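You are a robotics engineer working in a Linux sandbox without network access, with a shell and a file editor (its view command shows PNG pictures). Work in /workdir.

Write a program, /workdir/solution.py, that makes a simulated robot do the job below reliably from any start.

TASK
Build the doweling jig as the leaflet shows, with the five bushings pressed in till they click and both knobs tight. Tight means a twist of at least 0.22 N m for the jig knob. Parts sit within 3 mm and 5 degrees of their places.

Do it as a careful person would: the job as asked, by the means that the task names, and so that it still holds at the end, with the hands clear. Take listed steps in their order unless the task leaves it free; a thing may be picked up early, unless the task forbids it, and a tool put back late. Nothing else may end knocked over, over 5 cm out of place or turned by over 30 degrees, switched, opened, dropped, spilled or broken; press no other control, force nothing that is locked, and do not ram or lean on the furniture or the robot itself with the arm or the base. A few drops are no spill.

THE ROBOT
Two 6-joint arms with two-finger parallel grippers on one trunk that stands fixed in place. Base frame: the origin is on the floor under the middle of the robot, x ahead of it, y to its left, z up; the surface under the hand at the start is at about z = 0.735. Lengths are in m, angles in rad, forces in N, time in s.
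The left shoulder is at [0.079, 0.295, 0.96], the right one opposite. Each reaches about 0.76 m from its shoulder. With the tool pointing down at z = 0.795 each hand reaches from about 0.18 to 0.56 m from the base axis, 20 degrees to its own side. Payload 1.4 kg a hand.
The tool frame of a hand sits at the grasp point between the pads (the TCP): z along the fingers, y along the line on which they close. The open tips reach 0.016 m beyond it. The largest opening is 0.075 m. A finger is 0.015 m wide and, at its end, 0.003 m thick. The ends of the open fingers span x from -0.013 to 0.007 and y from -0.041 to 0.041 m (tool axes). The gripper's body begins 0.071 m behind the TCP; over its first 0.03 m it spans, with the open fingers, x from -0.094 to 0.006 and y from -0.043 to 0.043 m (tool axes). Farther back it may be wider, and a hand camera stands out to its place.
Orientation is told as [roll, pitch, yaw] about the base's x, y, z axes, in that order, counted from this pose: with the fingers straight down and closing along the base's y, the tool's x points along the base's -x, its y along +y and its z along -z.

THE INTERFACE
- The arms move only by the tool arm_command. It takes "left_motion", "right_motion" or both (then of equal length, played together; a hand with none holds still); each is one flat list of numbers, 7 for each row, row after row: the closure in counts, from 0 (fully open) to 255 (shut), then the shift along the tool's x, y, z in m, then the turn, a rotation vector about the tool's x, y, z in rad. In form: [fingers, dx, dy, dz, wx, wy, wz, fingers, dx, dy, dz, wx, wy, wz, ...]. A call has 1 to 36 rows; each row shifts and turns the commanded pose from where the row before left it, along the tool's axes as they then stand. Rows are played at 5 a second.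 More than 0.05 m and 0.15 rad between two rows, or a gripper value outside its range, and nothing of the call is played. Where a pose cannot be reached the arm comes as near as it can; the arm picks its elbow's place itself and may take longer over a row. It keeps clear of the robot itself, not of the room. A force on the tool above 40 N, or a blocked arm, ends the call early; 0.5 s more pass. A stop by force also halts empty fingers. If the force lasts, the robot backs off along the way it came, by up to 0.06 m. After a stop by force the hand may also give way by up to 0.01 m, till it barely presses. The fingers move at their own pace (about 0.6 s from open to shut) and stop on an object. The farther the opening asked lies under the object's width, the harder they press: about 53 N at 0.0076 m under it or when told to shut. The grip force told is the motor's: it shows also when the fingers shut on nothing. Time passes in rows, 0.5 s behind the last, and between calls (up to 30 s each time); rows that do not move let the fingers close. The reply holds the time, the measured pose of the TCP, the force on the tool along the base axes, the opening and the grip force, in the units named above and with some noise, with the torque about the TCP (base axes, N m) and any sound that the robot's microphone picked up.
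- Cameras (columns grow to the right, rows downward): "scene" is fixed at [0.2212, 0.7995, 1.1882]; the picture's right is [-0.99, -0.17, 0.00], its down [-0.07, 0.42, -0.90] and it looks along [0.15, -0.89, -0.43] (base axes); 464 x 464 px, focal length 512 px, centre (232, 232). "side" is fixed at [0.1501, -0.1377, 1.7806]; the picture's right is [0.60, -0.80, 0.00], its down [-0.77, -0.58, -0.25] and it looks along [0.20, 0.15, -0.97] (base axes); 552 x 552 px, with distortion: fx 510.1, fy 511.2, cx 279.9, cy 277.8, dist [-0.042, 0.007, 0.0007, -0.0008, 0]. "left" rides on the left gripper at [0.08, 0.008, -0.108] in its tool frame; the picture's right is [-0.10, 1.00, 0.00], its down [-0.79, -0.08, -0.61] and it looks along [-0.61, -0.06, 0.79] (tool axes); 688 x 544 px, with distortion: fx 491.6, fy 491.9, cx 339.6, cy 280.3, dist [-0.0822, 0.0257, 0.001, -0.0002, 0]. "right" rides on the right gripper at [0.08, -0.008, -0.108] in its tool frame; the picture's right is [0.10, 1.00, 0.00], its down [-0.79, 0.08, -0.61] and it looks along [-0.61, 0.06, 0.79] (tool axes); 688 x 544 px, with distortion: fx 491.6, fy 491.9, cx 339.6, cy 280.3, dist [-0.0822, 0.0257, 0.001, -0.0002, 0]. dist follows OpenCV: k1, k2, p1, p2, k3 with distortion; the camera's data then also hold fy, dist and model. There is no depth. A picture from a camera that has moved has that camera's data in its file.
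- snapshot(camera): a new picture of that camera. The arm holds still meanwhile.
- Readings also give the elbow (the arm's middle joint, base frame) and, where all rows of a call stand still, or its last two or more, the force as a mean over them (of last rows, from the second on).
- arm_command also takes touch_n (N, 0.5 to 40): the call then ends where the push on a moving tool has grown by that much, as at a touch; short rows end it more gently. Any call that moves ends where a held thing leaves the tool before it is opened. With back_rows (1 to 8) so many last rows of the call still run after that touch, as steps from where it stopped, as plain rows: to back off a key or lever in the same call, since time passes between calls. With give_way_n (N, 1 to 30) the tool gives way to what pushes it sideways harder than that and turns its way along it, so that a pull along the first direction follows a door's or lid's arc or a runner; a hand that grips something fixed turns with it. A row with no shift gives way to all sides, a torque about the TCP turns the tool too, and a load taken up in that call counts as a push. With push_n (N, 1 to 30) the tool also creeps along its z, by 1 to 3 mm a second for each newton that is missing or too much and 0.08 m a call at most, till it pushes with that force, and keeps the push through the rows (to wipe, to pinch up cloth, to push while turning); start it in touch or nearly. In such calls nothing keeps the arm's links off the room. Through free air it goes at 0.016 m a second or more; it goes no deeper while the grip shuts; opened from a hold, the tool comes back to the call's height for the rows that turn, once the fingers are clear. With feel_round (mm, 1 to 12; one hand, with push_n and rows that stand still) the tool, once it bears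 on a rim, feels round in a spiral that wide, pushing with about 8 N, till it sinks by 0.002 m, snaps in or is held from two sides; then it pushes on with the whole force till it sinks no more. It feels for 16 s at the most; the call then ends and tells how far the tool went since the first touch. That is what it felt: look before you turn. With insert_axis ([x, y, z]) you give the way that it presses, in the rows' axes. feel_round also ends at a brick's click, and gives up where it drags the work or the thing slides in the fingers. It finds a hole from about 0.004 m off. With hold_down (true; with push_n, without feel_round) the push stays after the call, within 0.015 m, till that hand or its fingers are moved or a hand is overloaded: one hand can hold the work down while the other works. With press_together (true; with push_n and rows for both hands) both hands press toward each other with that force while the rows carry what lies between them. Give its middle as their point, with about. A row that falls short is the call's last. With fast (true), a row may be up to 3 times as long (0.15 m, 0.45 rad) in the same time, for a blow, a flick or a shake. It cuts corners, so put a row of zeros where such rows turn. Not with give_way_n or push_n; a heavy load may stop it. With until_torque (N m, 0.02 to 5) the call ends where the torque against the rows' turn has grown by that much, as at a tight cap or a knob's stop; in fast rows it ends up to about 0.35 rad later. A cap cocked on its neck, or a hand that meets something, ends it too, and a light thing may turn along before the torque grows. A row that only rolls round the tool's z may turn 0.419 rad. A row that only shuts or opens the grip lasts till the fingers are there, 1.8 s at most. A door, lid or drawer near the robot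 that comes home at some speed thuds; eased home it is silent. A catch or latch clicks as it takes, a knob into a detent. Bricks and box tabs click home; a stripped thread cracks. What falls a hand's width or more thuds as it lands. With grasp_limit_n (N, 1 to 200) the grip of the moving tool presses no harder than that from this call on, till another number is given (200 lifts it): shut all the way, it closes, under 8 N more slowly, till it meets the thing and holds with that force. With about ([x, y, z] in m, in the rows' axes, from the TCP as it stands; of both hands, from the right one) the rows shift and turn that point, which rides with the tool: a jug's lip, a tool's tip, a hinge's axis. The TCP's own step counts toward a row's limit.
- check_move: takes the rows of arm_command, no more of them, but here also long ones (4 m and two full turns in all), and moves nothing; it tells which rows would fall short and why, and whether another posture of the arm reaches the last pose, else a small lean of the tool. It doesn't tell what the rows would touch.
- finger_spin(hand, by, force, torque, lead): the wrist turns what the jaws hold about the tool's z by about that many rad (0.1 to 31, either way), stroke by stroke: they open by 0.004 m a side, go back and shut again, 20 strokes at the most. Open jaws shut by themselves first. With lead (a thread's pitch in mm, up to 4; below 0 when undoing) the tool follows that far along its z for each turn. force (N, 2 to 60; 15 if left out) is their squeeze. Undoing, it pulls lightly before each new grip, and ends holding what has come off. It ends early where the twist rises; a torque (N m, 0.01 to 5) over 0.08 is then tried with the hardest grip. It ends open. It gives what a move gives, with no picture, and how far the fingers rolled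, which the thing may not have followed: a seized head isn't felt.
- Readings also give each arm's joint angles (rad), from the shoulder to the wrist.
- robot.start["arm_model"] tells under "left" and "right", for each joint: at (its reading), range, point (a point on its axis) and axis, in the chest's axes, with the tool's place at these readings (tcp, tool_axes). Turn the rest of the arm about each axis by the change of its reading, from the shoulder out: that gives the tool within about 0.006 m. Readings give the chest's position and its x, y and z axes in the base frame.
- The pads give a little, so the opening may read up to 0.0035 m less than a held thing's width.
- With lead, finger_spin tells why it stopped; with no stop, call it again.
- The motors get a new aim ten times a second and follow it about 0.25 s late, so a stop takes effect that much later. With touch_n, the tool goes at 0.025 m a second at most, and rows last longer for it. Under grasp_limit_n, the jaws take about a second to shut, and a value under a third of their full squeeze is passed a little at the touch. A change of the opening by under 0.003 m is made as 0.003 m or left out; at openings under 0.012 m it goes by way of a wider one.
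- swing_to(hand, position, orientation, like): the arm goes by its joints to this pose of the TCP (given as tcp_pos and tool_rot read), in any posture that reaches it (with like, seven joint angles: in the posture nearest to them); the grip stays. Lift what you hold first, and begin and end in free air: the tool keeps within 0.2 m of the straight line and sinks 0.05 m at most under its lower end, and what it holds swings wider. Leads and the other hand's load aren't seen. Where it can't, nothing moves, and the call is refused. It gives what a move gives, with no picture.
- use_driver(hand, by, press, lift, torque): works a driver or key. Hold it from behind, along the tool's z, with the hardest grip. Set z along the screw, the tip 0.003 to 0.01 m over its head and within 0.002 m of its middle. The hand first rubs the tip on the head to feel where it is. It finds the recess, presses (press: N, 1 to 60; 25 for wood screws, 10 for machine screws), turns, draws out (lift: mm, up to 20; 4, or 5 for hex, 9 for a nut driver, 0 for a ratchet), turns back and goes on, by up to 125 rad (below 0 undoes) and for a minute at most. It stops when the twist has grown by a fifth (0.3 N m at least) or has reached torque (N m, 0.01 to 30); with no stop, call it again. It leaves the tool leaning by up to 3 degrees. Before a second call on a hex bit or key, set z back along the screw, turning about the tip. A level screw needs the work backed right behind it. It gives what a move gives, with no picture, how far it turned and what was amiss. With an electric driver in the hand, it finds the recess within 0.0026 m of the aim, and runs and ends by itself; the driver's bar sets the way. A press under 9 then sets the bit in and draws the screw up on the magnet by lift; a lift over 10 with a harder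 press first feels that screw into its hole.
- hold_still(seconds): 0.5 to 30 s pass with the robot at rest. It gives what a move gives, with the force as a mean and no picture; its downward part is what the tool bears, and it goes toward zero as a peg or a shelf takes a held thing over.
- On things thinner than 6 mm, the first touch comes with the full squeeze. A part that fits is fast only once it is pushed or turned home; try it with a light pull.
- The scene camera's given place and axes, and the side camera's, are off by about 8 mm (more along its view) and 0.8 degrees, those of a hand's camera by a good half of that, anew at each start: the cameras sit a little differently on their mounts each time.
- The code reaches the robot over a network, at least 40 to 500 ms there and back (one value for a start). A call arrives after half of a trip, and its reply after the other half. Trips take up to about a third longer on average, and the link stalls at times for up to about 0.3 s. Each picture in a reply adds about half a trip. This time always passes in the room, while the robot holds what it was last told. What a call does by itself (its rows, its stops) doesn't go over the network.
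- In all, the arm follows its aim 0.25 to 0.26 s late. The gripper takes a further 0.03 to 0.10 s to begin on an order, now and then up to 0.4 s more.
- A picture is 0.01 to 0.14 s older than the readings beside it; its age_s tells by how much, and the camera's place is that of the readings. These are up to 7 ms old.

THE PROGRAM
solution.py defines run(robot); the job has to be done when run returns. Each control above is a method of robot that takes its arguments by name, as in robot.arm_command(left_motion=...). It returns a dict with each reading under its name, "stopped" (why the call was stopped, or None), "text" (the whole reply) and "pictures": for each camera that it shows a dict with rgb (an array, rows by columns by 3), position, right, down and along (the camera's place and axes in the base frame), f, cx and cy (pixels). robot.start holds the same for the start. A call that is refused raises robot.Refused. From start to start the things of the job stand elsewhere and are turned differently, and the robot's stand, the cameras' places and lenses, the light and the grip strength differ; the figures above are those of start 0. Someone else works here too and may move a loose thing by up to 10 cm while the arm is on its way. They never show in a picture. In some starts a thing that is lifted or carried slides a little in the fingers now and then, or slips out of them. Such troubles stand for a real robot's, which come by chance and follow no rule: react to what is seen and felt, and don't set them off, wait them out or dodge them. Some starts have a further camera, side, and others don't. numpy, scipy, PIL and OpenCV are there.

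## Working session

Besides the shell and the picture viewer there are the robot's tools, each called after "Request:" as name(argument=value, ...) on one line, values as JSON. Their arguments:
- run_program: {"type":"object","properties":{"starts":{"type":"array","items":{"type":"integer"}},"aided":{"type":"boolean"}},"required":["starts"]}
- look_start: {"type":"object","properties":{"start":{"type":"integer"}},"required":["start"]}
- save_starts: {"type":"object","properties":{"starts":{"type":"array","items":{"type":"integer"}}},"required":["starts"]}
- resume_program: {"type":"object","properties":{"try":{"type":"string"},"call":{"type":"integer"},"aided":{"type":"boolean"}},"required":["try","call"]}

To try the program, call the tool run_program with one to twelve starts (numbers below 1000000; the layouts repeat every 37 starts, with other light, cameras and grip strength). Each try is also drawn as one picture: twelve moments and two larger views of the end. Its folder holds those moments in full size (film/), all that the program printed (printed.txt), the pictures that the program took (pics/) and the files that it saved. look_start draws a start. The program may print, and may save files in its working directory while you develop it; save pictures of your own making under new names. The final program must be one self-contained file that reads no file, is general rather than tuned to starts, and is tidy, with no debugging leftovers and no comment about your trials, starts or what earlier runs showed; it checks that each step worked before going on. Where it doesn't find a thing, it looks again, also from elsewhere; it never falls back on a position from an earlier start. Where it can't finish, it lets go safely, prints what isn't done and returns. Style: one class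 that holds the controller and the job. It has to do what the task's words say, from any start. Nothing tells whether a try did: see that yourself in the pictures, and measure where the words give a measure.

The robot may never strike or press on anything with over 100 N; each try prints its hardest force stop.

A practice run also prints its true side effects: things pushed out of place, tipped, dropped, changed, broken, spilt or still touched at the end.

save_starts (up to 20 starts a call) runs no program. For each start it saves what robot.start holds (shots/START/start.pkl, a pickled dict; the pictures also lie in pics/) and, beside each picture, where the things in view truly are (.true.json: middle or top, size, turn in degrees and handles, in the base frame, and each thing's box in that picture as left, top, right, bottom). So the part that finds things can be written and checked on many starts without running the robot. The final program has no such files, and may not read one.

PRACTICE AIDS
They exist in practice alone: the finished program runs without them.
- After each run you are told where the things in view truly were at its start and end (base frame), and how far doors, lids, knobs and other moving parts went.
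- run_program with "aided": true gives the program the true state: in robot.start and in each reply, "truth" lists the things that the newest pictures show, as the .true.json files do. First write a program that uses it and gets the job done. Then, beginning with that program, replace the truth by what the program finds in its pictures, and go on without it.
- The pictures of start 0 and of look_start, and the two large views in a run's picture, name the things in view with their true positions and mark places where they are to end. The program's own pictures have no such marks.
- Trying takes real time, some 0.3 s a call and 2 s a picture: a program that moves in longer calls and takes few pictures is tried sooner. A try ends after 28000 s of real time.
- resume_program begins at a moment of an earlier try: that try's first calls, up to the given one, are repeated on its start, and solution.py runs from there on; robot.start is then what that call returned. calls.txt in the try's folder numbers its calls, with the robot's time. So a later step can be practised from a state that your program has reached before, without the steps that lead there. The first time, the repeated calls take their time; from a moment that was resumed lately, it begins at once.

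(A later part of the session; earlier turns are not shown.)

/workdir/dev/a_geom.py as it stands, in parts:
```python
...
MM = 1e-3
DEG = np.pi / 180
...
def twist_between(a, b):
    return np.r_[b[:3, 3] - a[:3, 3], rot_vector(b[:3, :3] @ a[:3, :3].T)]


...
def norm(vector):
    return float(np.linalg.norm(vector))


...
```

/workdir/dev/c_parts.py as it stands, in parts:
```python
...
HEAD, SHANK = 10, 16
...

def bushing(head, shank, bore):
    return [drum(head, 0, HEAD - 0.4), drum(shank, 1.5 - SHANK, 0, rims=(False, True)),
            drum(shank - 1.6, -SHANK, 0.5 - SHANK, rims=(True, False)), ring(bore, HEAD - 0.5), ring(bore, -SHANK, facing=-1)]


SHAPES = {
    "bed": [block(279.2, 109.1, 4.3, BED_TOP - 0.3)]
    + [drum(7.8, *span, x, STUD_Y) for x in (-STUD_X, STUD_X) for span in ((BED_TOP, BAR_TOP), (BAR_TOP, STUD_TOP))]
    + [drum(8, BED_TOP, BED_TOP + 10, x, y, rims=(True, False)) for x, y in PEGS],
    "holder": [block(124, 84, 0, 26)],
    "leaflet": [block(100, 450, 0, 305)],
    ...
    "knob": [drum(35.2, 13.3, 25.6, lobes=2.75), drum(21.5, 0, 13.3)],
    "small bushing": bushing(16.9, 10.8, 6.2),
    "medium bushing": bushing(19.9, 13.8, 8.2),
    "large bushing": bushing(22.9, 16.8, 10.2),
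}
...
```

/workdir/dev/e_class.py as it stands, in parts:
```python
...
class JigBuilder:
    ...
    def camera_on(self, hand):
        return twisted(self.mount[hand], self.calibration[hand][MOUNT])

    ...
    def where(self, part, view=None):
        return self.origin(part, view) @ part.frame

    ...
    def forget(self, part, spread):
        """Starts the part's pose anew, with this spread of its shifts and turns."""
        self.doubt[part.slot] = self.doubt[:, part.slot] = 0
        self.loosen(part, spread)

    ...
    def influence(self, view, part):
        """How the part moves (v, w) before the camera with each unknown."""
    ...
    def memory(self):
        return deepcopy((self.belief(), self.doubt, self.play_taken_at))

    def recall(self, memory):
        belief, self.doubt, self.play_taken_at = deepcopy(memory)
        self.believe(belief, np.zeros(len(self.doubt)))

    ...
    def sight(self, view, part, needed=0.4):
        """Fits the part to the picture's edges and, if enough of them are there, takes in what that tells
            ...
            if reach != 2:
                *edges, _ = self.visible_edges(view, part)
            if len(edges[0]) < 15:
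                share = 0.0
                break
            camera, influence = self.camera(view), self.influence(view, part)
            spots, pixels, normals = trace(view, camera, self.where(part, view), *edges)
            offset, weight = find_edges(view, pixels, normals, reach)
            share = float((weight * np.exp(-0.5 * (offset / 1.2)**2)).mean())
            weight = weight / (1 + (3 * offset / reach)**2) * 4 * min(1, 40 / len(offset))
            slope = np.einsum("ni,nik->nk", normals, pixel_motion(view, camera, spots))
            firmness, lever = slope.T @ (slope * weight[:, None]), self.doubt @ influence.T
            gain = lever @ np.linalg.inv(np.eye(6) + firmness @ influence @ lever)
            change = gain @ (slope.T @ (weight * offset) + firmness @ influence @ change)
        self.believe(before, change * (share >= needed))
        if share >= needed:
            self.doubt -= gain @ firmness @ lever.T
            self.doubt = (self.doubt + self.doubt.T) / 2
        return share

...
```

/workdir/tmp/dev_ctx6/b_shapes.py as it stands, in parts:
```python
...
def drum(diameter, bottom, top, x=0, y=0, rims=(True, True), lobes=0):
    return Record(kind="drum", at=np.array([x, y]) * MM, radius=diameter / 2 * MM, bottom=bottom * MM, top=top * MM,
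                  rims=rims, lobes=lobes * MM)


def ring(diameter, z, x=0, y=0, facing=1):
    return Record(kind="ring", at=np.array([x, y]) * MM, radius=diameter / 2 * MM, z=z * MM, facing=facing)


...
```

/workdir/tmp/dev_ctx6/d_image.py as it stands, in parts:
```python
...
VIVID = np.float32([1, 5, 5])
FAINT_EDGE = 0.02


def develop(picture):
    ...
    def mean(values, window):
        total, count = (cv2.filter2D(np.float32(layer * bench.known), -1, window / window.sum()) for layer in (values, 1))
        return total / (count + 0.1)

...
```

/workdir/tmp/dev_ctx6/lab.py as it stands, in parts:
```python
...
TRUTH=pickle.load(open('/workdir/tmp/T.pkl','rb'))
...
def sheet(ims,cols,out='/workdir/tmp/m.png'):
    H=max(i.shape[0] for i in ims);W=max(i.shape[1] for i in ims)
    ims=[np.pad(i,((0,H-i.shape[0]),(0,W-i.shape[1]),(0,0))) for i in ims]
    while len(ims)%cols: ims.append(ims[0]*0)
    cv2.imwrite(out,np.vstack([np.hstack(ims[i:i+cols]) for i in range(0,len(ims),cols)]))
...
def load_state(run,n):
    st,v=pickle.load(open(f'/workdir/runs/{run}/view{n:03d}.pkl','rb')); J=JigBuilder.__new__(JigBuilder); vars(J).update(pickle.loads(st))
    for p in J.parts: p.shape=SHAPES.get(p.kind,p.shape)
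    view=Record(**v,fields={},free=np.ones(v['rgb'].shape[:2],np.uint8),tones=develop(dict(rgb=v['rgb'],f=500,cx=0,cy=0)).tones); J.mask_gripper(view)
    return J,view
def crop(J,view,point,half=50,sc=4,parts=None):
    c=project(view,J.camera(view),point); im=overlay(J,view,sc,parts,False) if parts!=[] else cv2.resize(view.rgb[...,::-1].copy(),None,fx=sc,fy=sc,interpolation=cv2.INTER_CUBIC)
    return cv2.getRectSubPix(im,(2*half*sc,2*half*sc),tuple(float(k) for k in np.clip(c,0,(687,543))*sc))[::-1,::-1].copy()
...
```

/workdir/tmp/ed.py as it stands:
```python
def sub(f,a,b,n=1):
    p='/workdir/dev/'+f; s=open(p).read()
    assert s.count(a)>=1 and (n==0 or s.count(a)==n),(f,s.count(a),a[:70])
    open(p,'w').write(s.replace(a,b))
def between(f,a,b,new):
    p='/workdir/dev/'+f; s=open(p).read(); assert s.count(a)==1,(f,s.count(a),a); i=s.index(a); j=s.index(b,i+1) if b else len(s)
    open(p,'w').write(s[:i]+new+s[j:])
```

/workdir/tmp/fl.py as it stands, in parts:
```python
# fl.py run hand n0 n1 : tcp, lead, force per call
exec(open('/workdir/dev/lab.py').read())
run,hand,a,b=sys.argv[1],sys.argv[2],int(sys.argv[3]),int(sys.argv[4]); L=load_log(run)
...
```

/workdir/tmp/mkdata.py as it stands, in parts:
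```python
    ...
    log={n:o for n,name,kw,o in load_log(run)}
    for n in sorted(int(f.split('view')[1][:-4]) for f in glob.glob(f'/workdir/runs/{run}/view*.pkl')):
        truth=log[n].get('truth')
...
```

View /workdir/tmp/m.png

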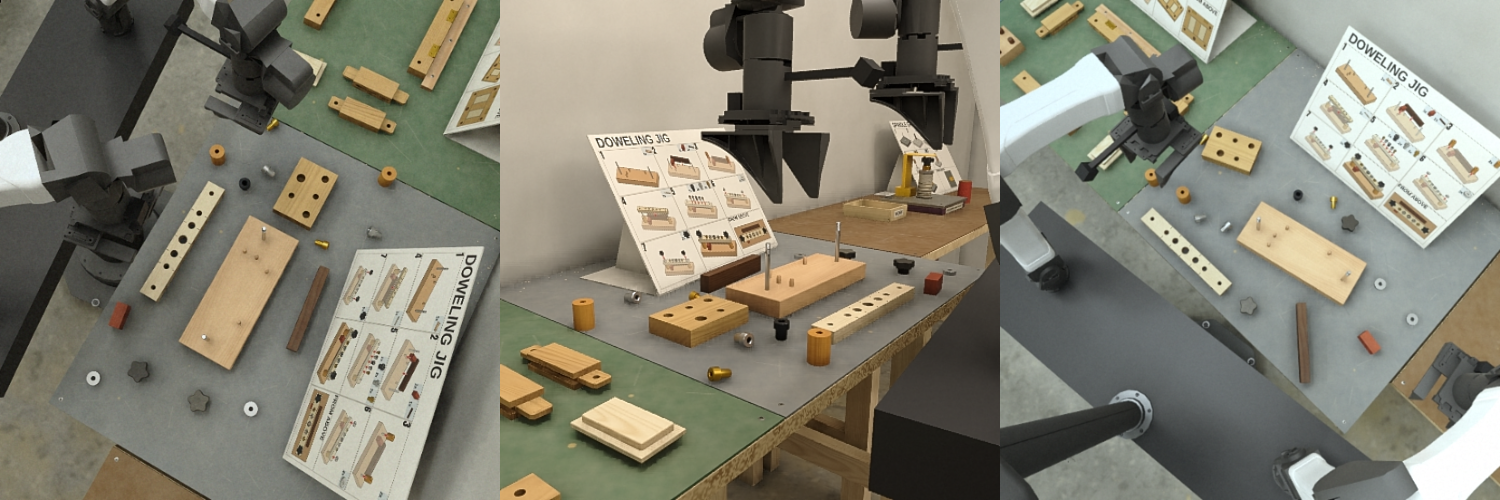

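```bash
cd /workdir; cp -r dev tmp/dev_ctx7; cat > tmp/e70.py <<'E'
exec(open('/workdir/tmp/ed.py').read())
between('c_parts.py','def bushing(','\n\nSHAPES','''def bushing(head, shank, bore):
    return [drum(head, 0, HEAD - 0.7, rims=(True, False)), drum(shank, 1.5 - SHANK, 0, rims=(False, True)),
            drum(shank - 1.6, -SHANK, 0.5 - SHANK, rims=(True, False)), drum(head - 1.4, HEAD - 0.7, HEAD, rims=(False, True)),
            ring(bore + 1.4, HEAD), ring(bore, -SHANK, facing=-1)]
''')
sub('e_class.py','''            firmness, lever = slope.T @ (slope * weight[:, None]), self.doubt @ influence.T
            gain = lever @ np.linalg.inv(np.eye(6) + firmness @ influence @ lever)
            change = gain @ (slope.T @ (weight * offset) + firmness @ influence @ change)
''','''            swell = np.tanh(((pixels - pixels.mean(0)) * normals).sum(1) / 3)
            weighed = slope.T * weight - np.outer(slope.T @ (weight * swell), weight * swell) / (weight @ swell**2 + SWELL**-2)
            firmness, lever = weighed @ slope, self.doubt @ influence.T
            gain = lever @ np.linalg.inv(np.eye(6) + firmness @ influence @ lever)
            change = gain @ (weighed @ offset + firmness @ influence @ change)
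''')
sub('d_image.py','FAINT_EDGE = 0.02\n','FAINT_EDGE = 0.02\nSWELL = 0.7  # by how many pixels light and blur may make a thing look larger or smaller\n')
E
python3 tmp/e70.py; cat > tmp/hfit.py <<'E'
# free fits of held parts against the pose believed at the pick
exec(open('/workdir/dev/lab.py').read()); import re
def oldb(head, shank, bore):
    return [drum(head, 0, HEAD - 0.4), drum(shank, 1.5 - SHANK, 0, rims=(False, True)), drum(shank - 1.6, -SHANK, 0.5 - SHANK, rims=(True, False)), ring(bore, HEAD - 0.5), ring(bore, -SHANK, facing=-1)]
OLD={"small bushing": oldb(16.9, 10.8, 6.2),"medium bushing": oldb(19.9, 13.8, 8.2),"large bushing": oldb(22.9, 16.8, 10.2)}
np.set_printoptions(precision=1)
for run in sys.argv[1:]:
    last=None
    for f in sorted(glob.glob(f'runs/{run}/view*.pkl')):
        n=int(re.findall(r'view(\d+)',f)[0]); J,v=load_state(run,n); P=[p for p in J.parts if p.parent==v.hand]
        if not P: last=None; continue
        p=P[0]
        if last==p.kind: continue
        last=p.kind; mem=J.memory(); f0=p.frame.copy(); out=[]; sight=f0[:3,3]-J.camera_on(v.hand)[:3,3]; sight/=norm(sight)
        for shape,sw,spread in ((OLD.get(p.kind,p.shape),1e-3,(3,.5,3,1,8,1)),(SHAPES[p.kind],.7,(3,.5,3,1,8,1)),(SHAPES[p.kind],.7,(.8,.4,.8,.4,.5,.4))):
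            SWELL=sw; J.recall(mem); p.shape=shape; J.forget(p,np.array(spread)*np.repeat([MM,DEG],3)); s=J.sight(v,p,.3); t=twist_between(f0,p.frame)
            out.append(f"{s:.2f} {t[:3]/MM} p{t[4]/DEG:5.1f}")
        print(run[4:],n,p.kind[:6],f'ang {np.arccos(-sight@f0[:3,2])/DEG:.0f}',' | '.join(out))
E
export OMP_NUM_THREADS=1; (python3 tmp/hfit.py 018_start2 018_start5 > tmp/a.txt & python3 tmp/hfit.py 018_start9 018_start14 > tmp/b.txt; wait); cat tmp/a.txt tmp/b.txt
```

```text
start2 30 stop ang 50 0.95 [ 0.6  0.2 -0.8] p -0.1 | 0.83 [-0.3  0.2  0.7] p -0.4 | 0.88 [-0.   0.2  0.2] p -0.3
start2 64 fence ang 57 0.95 [-2.5 -0.2  0.3] p  0.0 | 0.88 [-2.5 -0.2 -0.1] p -0.1 | 0.85 [-2.4 -0.1 -0.3] p -0.1
start2 90 spacer ang 22 0.93 [-0.2 -0.1  0.4] p  0.2 | 0.93 [-0.3 -0.2  0.6] p  0.2 | 0.93 [-0.2 -0.1  0.4] p  0.2
start2 128 spacer ang 61 0.92 [-1.   0.2 -1.5] p  0.3 | 0.84 [-1.5  0.3 -0.7] p  0.2 | 0.86 [-1.5  0.3 -0.8] p  0.2
start2 236 bar ang 47 0.90 [-0.3 -0.  -0.7] p -0.1 | 0.89 [-0.3 -0.  -0.7] p -0.1 | 0.89 [-0.4  0.  -0.7] p -0.1
start2 305 small  ang 97 0.79 [ 1.  -0.1 -1. ] p  5.6 | 0.75 [ 2.1  0.1 -3. ] p  5.1 | 0.72 [-0.1 -0.1 -0.2] p  0.1
start2 349 medium ang 6 0.91 [-3.4 -0.6  4.7] p  3.2 | 0.85 [ 0.7 -0.1 -1.9] p  0.9 | 0.75 [-0.3 -0.2 -0.6] p  0.3
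start2 388 large  ang 58 0.75 [ 0.   0.  -1.7] p -0.3 | 0.80 [ 0.2 -0.  -2.2] p  0.6 | 0.76 [-0.6 -0.1 -1. ] p  0.4
start2 456 medium ang 15 0.72 [-1.1 -0.1  2.1] p -3.8 | 0.67 [ 0.3 -0.2  0.4] p -1.0 | 0.74 [ 0.6 -0.2  0.2] p -0.1
start2 505 small  ang 97 0.74 [ 3.9 -0.2 -1.2] p  5.6 | 0.75 [ 3.9 -0.2 -1.1] p  6.6 | 0.69 [ 1.9 -0.4  1.1] p  0.2
start2 550 washer ang 60 0.77 [ 0.5  0.  -1. ] p  0.5 | 0.75 [ 0.2  0.1 -0.5] p  0.7 | 0.75 [-0.1  0.2  0. ] p  0.4
start2 582 washer ang 71 0.82 [-3.7 -0.2  2.9] p -0.3 | 0.80 [-3.8 -0.3  3.2] p  0.0 | 0.77 [-1.8  0.   0. ] p  0.2
start2 619 knob ang 50 0.79 [-2.1 -0.3  0.4] p -0.7 | 0.78 [-2.2 -0.3  0.6] p -0.5 | 0.74 [-1.5 -0.2 -0.4] p  0.3
start2 749 knob ang 31 0.89 [-0.4  0.1  0.2] p  0.2 | 0.80 [ 0.4  0.  -1.1] p -0.1 | 0.87 [-0.   0.  -0.4] p  0.1
start5 36 stop ang 49 0.94 [ 0.   0.1 -1.8] p -1.5 | 0.93 [ 0.4  0.1 -2.4] p -1.4 | 0.86 [ 0.1  0.1 -1.7] p -0.4
start5 67 fence ang 62 0.94 [-2.  -0.1 -1.2] p -0.5 | 0.87 [-1.9 -0.  -1.7] p -0.6 | 0.91 [-1.9 -0.1 -1.5] p -0.5
start5 94 spacer ang 17 0.90 [-0.4 -0.2  0.4] p  0.4 | 0.88 [-0.7 -0.2  0.9] p  0.4 | 0.90 [-0.5 -0.2  0.5] p  0.4
start5 132 spacer ang 69 0.90 [ 0.4 -0.1 -0.2] p  0.5 | 0.89 [ 0.6 -0.1 -0.6] p  0.5 | 0.90 [ 0.4 -0.1 -0.3] p  0.5
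start5 173 bar ang 37 0.88 [ 0.5 -0.  -0.3] p -0.1 | 0.88 [ 0.4 -0.  -0.2] p -0.1 | 0.88 [ 0.4  0.  -0.1] p -0.1
start5 219 small  ang 95 0.69 [ 2.   0.1 -3.9] p  2.4 | 0.71 [ 2.4  0.1 -4.8] p  2.1 | 0.63 [-0.6 -0.2 -0. ] p -0.3
start5 340 small  ang 95 0.75 [ 1.3  0.1 -4. ] p  3.7 | 0.74 [ 1.5  0.1 -4.3] p  4.1 | 0.73 [-0.9 -0.2 -1.1] p -0.0
start5 406 medium ang 8 0.81 [-4.6 -0.8  8.4] p  5.4 | 0.89 [-0.5 -0.4  0.9] p  2.2 | 0.90 [-0.3 -0.3  0.3] p  0.9
start5 448 large  ang 52 0.81 [-0.1  0.2 -1.1] p -0.0 | 0.82 [ 0.   0.2 -1.6] p  0.8 | 0.80 [-0.4  0.2 -1. ] p  0.6
start5 490 medium ang 7 0.80 [-4.1 -0.6  7.6] p  4.1 | 0.89 [-0.1 -0.2  0.8] p  2.0 | 0.90 [-0.  -0.1  0.5] p  0.9
start9 31 stop ang 50 0.94 [1.1 0.1 4.2] p -0.8 | 0.89 [0.5 0.2 5.2] p -1.0 | 0.92 [ 2.3 -0.   2.3] p  0.5
start9 67 fence ang 55 0.94 [-1.5 -0.  -0.8] p -0.1 | 0.93 [-1.5 -0.1 -1. ] p -0.1 | 0.95 [-1.5 -0.  -0.9] p -0.1
start9 107 spacer ang 29 0.91 [ 1.   0.  -0.4] p  0.1 | 0.88 [0.6 0.  0.2] p  0.2 | 0.87 [0.6 0.  0.3] p  0.1
start9 139 spacer ang 55 0.95 [-0.5 -0.1  0.1] p  0.5 | 0.95 [-0.5 -0.1  0. ] p  0.5 | 0.95 [-0.5 -0.1 -0. ] p  0.5
start9 180 bar ang 33 0.88 [-0.5 -0.  -0.3] p  0.1 | 0.88 [-0.5 -0.  -0.3] p  0.1 | 0.88 [-0.5  0.  -0.2] p  0.0
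start9 213 small  ang 71 0.75 [ 2.5  0.  -5.3] p  2.1 | 0.79 [ 3.   0.  -5.7] p  0.7 | 0.71 [-0.4 -0.1 -0.5] p  0.1
start9 244 medium ang 46 0.78 [ 0.9 -0.  -1.4] p  0.8 | 0.87 [ 1.3 -0.  -1.7] p -0.3 | 0.84 [ 0.7 -0.  -0.7] p -0.2
start9 265 medium ang 7 0.87 [-4.2  0.7  2.8] p -7.7 | 0.90 [-0.2  0.3  0. ] p  3.3 | 0.89 [-0.6  0.4 -0.1] p  0.9
start9 304 large  ang 32 0.81 [ 0.5 -0.1 -0.2] p  0.2 | 0.79 [ 1.   0.  -1.3] p  1.0 | 0.74 [ 0.4 -0.  -0.5] p  0.8
start9 338 medium ang 121 0.59 [-3.5 -0.3 12.1] p-20.7 | 0.33 [-1.  -0.2  7.5] p-18.3 | 0.22 [0. 0. 0.] p  0.0
start9 363 medium ang 7 0.91 [-3.8  0.9  6.6] p  6.4 | 0.90 [ 0.1  0.3 -0.3] p  3.0 | 0.86 [-0.3  0.4 -0.1] p  0.9
start9 401 small  ang 36 0.84 [0.6 0.  0.3] p  0.7 | 0.84 [ 1.8  0.  -1.2] p  0.0 | 0.83 [ 1.1  0.  -0.2] p -0.1
start9 424 small  ang 71 0.81 [ 2.  -0.  -2.5] p  1.8 | 0.79 [ 2.5 -0.  -2.9] p  0.5 | 0.85 [ 1.1 -0.  -0.6] p  0.2
start9 461 washer ang 23 0.76 [-0.5  0.1 -0.4] p  0.9 | 0.67 [-1.9  0.3  1.7] p  1.0 | 0.75 [-1.   0.2  0.2] p  0.4
start9 489 washer ang 23 0.79 [-0.1  0.1 -0.2] p  2.9 | 0.73 [-1.1  0.2  1.4] p  3.1 | 0.76 [-0.7  0.2  0.4] p  1.2
start9 539 knob ang 49 0.78 [0.1 0.1 0. ] p -0.0 | 0.74 [-0.4  0.2  0.8] p  0.0 | 0.76 [-0.1  0.2  0.3] p  0.0
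start9 685 knob ang 6 0.96 [-0.3 -0.  -0.1] p -1.0 | 0.91 [-1.1 -0.   0.6] p -1.6 | 0.95 [-0.2 -0.   0.2] p -0.2
start14 31 stop ang 49 0.96 [ 1.  -0.1 -1.1] p  1.0 | 0.84 [-0.6  0.   1.3] p -0.6 | 0.91 [-0.1 -0.1  0.5] p -0.4
start14 64 fence ang 44 0.99 [ 0. -0.  0.] p  0.4 | 0.99 [ 0. -0.  0.] p  0.5 | 0.99 [-0.1 -0.  -0.2] p  0.3
start14 144 spacer ang 31 0.91 [0.3 0.1 2.8] p  1.5 | 0.89 [0.  0.1 3.2] p  1.6 | 0.90 [0.5 0.1 2.3] p  1.3
start14 184 spacer ang 30 0.93 [-1.9  0.2 -0.6] p  0.3 | 0.90 [-2.3  0.2  0. ] p  0.4 | 0.93 [-2.1  0.2 -0.3] p  0.4
start14 249 bar ang 33 0.90 [ 1.7  0.1 -0.3] p  0.1 | 0.89 [ 1.7  0.1 -0.2] p  0.2 | 0.89 [ 1.5  0.1 -0. ] p  0.2
start14 291 small  ang 96 0.82 [ 3.   0.1 -4.4] p -0.9 | 0.75 [ 1.9 -0.1 -1.5] p  2.4 | 0.64 [ 0.2 -0.3  0.5] p -0.1
start14 416 small  ang 96 0.80 [ 3.2  0.1 -3.9] p -0.5 | 0.82 [ 4.3  0.3 -5.8] p  1.9 | 0.68 [ 0.2 -0.3  0.9] p -0.3
start14 456 medium ang 7 0.88 [-4.4  0.6  6.9] p  4.0 | 0.90 [-0.2  0.2 -0. ] p  2.5 | 0.90 [-0.5  0.2 -0. ] p  1.0
start14 525 medium ang 12 0.84 [-2.5 -0.5  4.5] p  9.3 | 0.88 [-1.  -0.4  2.8] p  8.1 | 0.90 [-0.7 -0.2 -0.2] p  0.2
start14 608 medium ang 7 0.70 [-0.3 -0.   3.9] p 15.4 | 0.87 [0.6 0.2 1. ] p  7.7 | 0.88 [-0.2  0.2  0.2] p  1.1
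```

```bash
cd /workdir; cat > tmp/held2.py <<'E'
exec(open('/workdir/dev/lab.py').read())
ims=[]
for a in sys.argv[1:]:
    run,n=a.split(':'); J,v=load_state(run,int(n)); p=[p for p in J.parts if p.parent==v.hand][0]
    J.forget(p,np.array((.8,.4,.8,.4,.5,.4))*np.repeat([MM,DEG],3)); J.sight(v,p,.3)
    c=J.where(p,v)[:3,3]; ims.append((crop(J,v,c,65,3,[]),crop(J,v,c,65,3,[p])))
sheet([i[0] for i in ims]+[i[1] for i in ims],len(ims))
E
python3 tmp/held2.py 018_start2:305 018_start5:219 018_start14:416 018_start9:213
```

```text
(no output)
```

View /workdir/tmp/m.png

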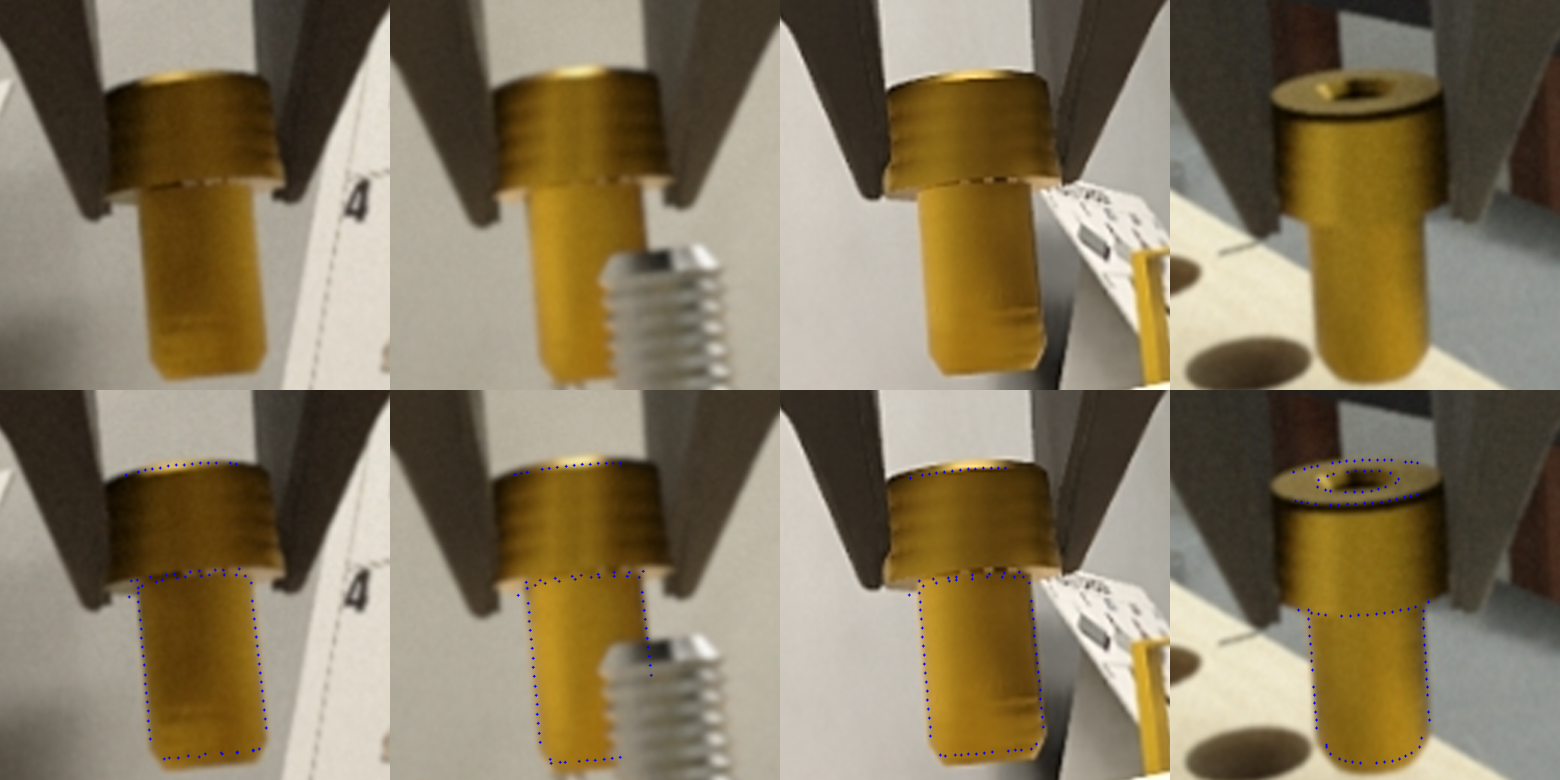

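```bash
cd /workdir; cat > tmp/e71.py <<'E'
exec(open('/workdir/tmp/ed.py').read())
sub('e_class.py','''            share = float((weight * np.exp(-0.5 * (offset / 1.2)**2)).mean())
            weight = weight / (1 + (3 * offset / reach)**2) * 4 * min(1, 40 / len(offset))
''','''            swell = np.tanh(((pixels - pixels.mean(0)) * normals).sum(1) / 3)
            left = offset - swell * np.clip((weight * swell) @ offset / (weight @ swell**2 + 1), -SWELL, SWELL)
            share = float((weight * np.exp(-0.5 * (left / 1.2)**2)).mean())
            weight = weight / (1 + (3 * left / reach)**2) * 4 * min(1, 40 / len(offset))
''')
sub('e_class.py','''            swell = np.tanh(((pixels - pixels.mean(0)) * normals).sum(1) / 3)
            weighed''','''            weighed''')
sub('e_class.py','SWELL**-2','(0.4 * SWELL)**-2')
E
python3 tmp/e71.py; cat > tmp/dims.py <<'E'
exec(open('/workdir/dev/lab.py').read()); import re
print({(t['name'],tuple(t['size']),t['centre'][2],t['tilt']) for s in TRUTH for t in TRUTH[s] if 'drill' in t['name']})
def bush(head,shank,bore,H,S,ch):
    return [drum(head, 0, H - 0.7, rims=(True, False)), drum(shank, ch - S, 0, rims=(False, True)),
            drum(shank - 1.6, -S, 0.5 - S, rims=(True, False)), drum(head - 1.4, H - 0.7, H, rims=(False, True)), ring(bore + 1.4, H), ring(bore, -S, facing=-1)]
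D={"small bushing": (16.9, 10.8, 6.2),"medium bushing": (19.9, 13.8, 8.2),"large bushing": (22.9, 16.8, 10.2)}
C=[load_state('018_'+a.split(':')[0],int(a.split(':')[1])) for a in 'start2:305 start2:505 start5:219 start5:340 start14:291 start14:416 start9:213 start9:424 start9:244 start2:388 start5:448'.split()]
for H,S,ds in((10,16,0),(10,16.5,0),(10,17,0),(10.4,16.6,0),(10,17,.3),(10,17,.6),(10.4,17,.3)):
    out=[];dep=[]
    for J,v in C:
        p=[p for p in J.parts if p.parent==v.hand][0]; mem=J.memory(); f0=p.frame.copy(); h,s,b=D[p.kind]; p.shape=bush(h,s+ds,b,H,S,1.5)
        J.forget(p,np.array((.8,.4,.8,.4,.5,.4))*np.repeat([MM,DEG],3)); out.append(J.sight(v,p,.3)); J.recall(mem)
        J.forget(p,np.array((3,.4,3,.4,.5,.4))*np.repeat([MM,DEG],3)); J.sight(v,p,.3); sight=f0[:3,3]-J.camera_on(v.hand)[:3,3]; dep.append((p.frame-f0)[:3,3]@sight/norm(sight)/MM); J.recall(mem)
    print(H,S,ds,np.round(np.mean(out),3),np.array(out),np.round(dep,0))
E
python3 tmp/dims.py
```

```text
{('medium drill bushing', (0.02, 0.02, 0.027), 0.744, 79), ('large drill bushing', (0.023, 0.023, 0.027), 0.748, 0), ('small drill bushing', (0.017, 0.017, 0.027), 0.743, 79)}
10 16 0 0.759 [0.72 0.67 0.68 0.74 0.75 0.71 0.76 0.84 0.86 0.8  0.82] [-6. -6. -5. -6. -6. -7. -6. -3. -2. -2. -1.]
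10 16.5 0 0.827 [0.83 0.81 0.74 0.83 0.86 0.85 0.8  0.87 0.87 0.81 0.82] [-3. -4. -3. -3. -2. -5. -3. -1. -1. -1. -0.]
10 17 0 0.84 [0.88 0.83 0.75 0.87 0.86 0.87 0.83 0.87 0.86 0.81 0.8 ] [-1. -1. -0. -1.  1. -1. -1.  2. -0.  1.  1.]
10.4 16.6 0 0.833 [0.83 0.84 0.72 0.85 0.83 0.87 0.85 0.86 0.86 0.83 0.83] [-1. -1. -0. -1. -1. -2. -1.  2.  0.  1.  1.]
10 17 0.3 0.827 [0.86 0.83 0.73 0.84 0.88 0.85 0.83 0.86 0.86 0.79 0.79] [-1. -2. -1. -2.  1. -3. -1.  2.  0.  1.  2.]
10 17 0.6 0.793 [0.81 0.74 0.73 0.78 0.84 0.83 0.77 0.83 0.87 0.77 0.77] [-2.  4. -1. -2. -1. -3. -1.  2.  0.  1.  2.]
10.4 17 0.3 0.835 [0.81 0.84 0.73 0.85 0.87 0.92 0.84 0.87 0.86 0.81 0.79] [ 1.  1.  1.  1.  0. -1.  1.  3.  2.  2.  3.]
```

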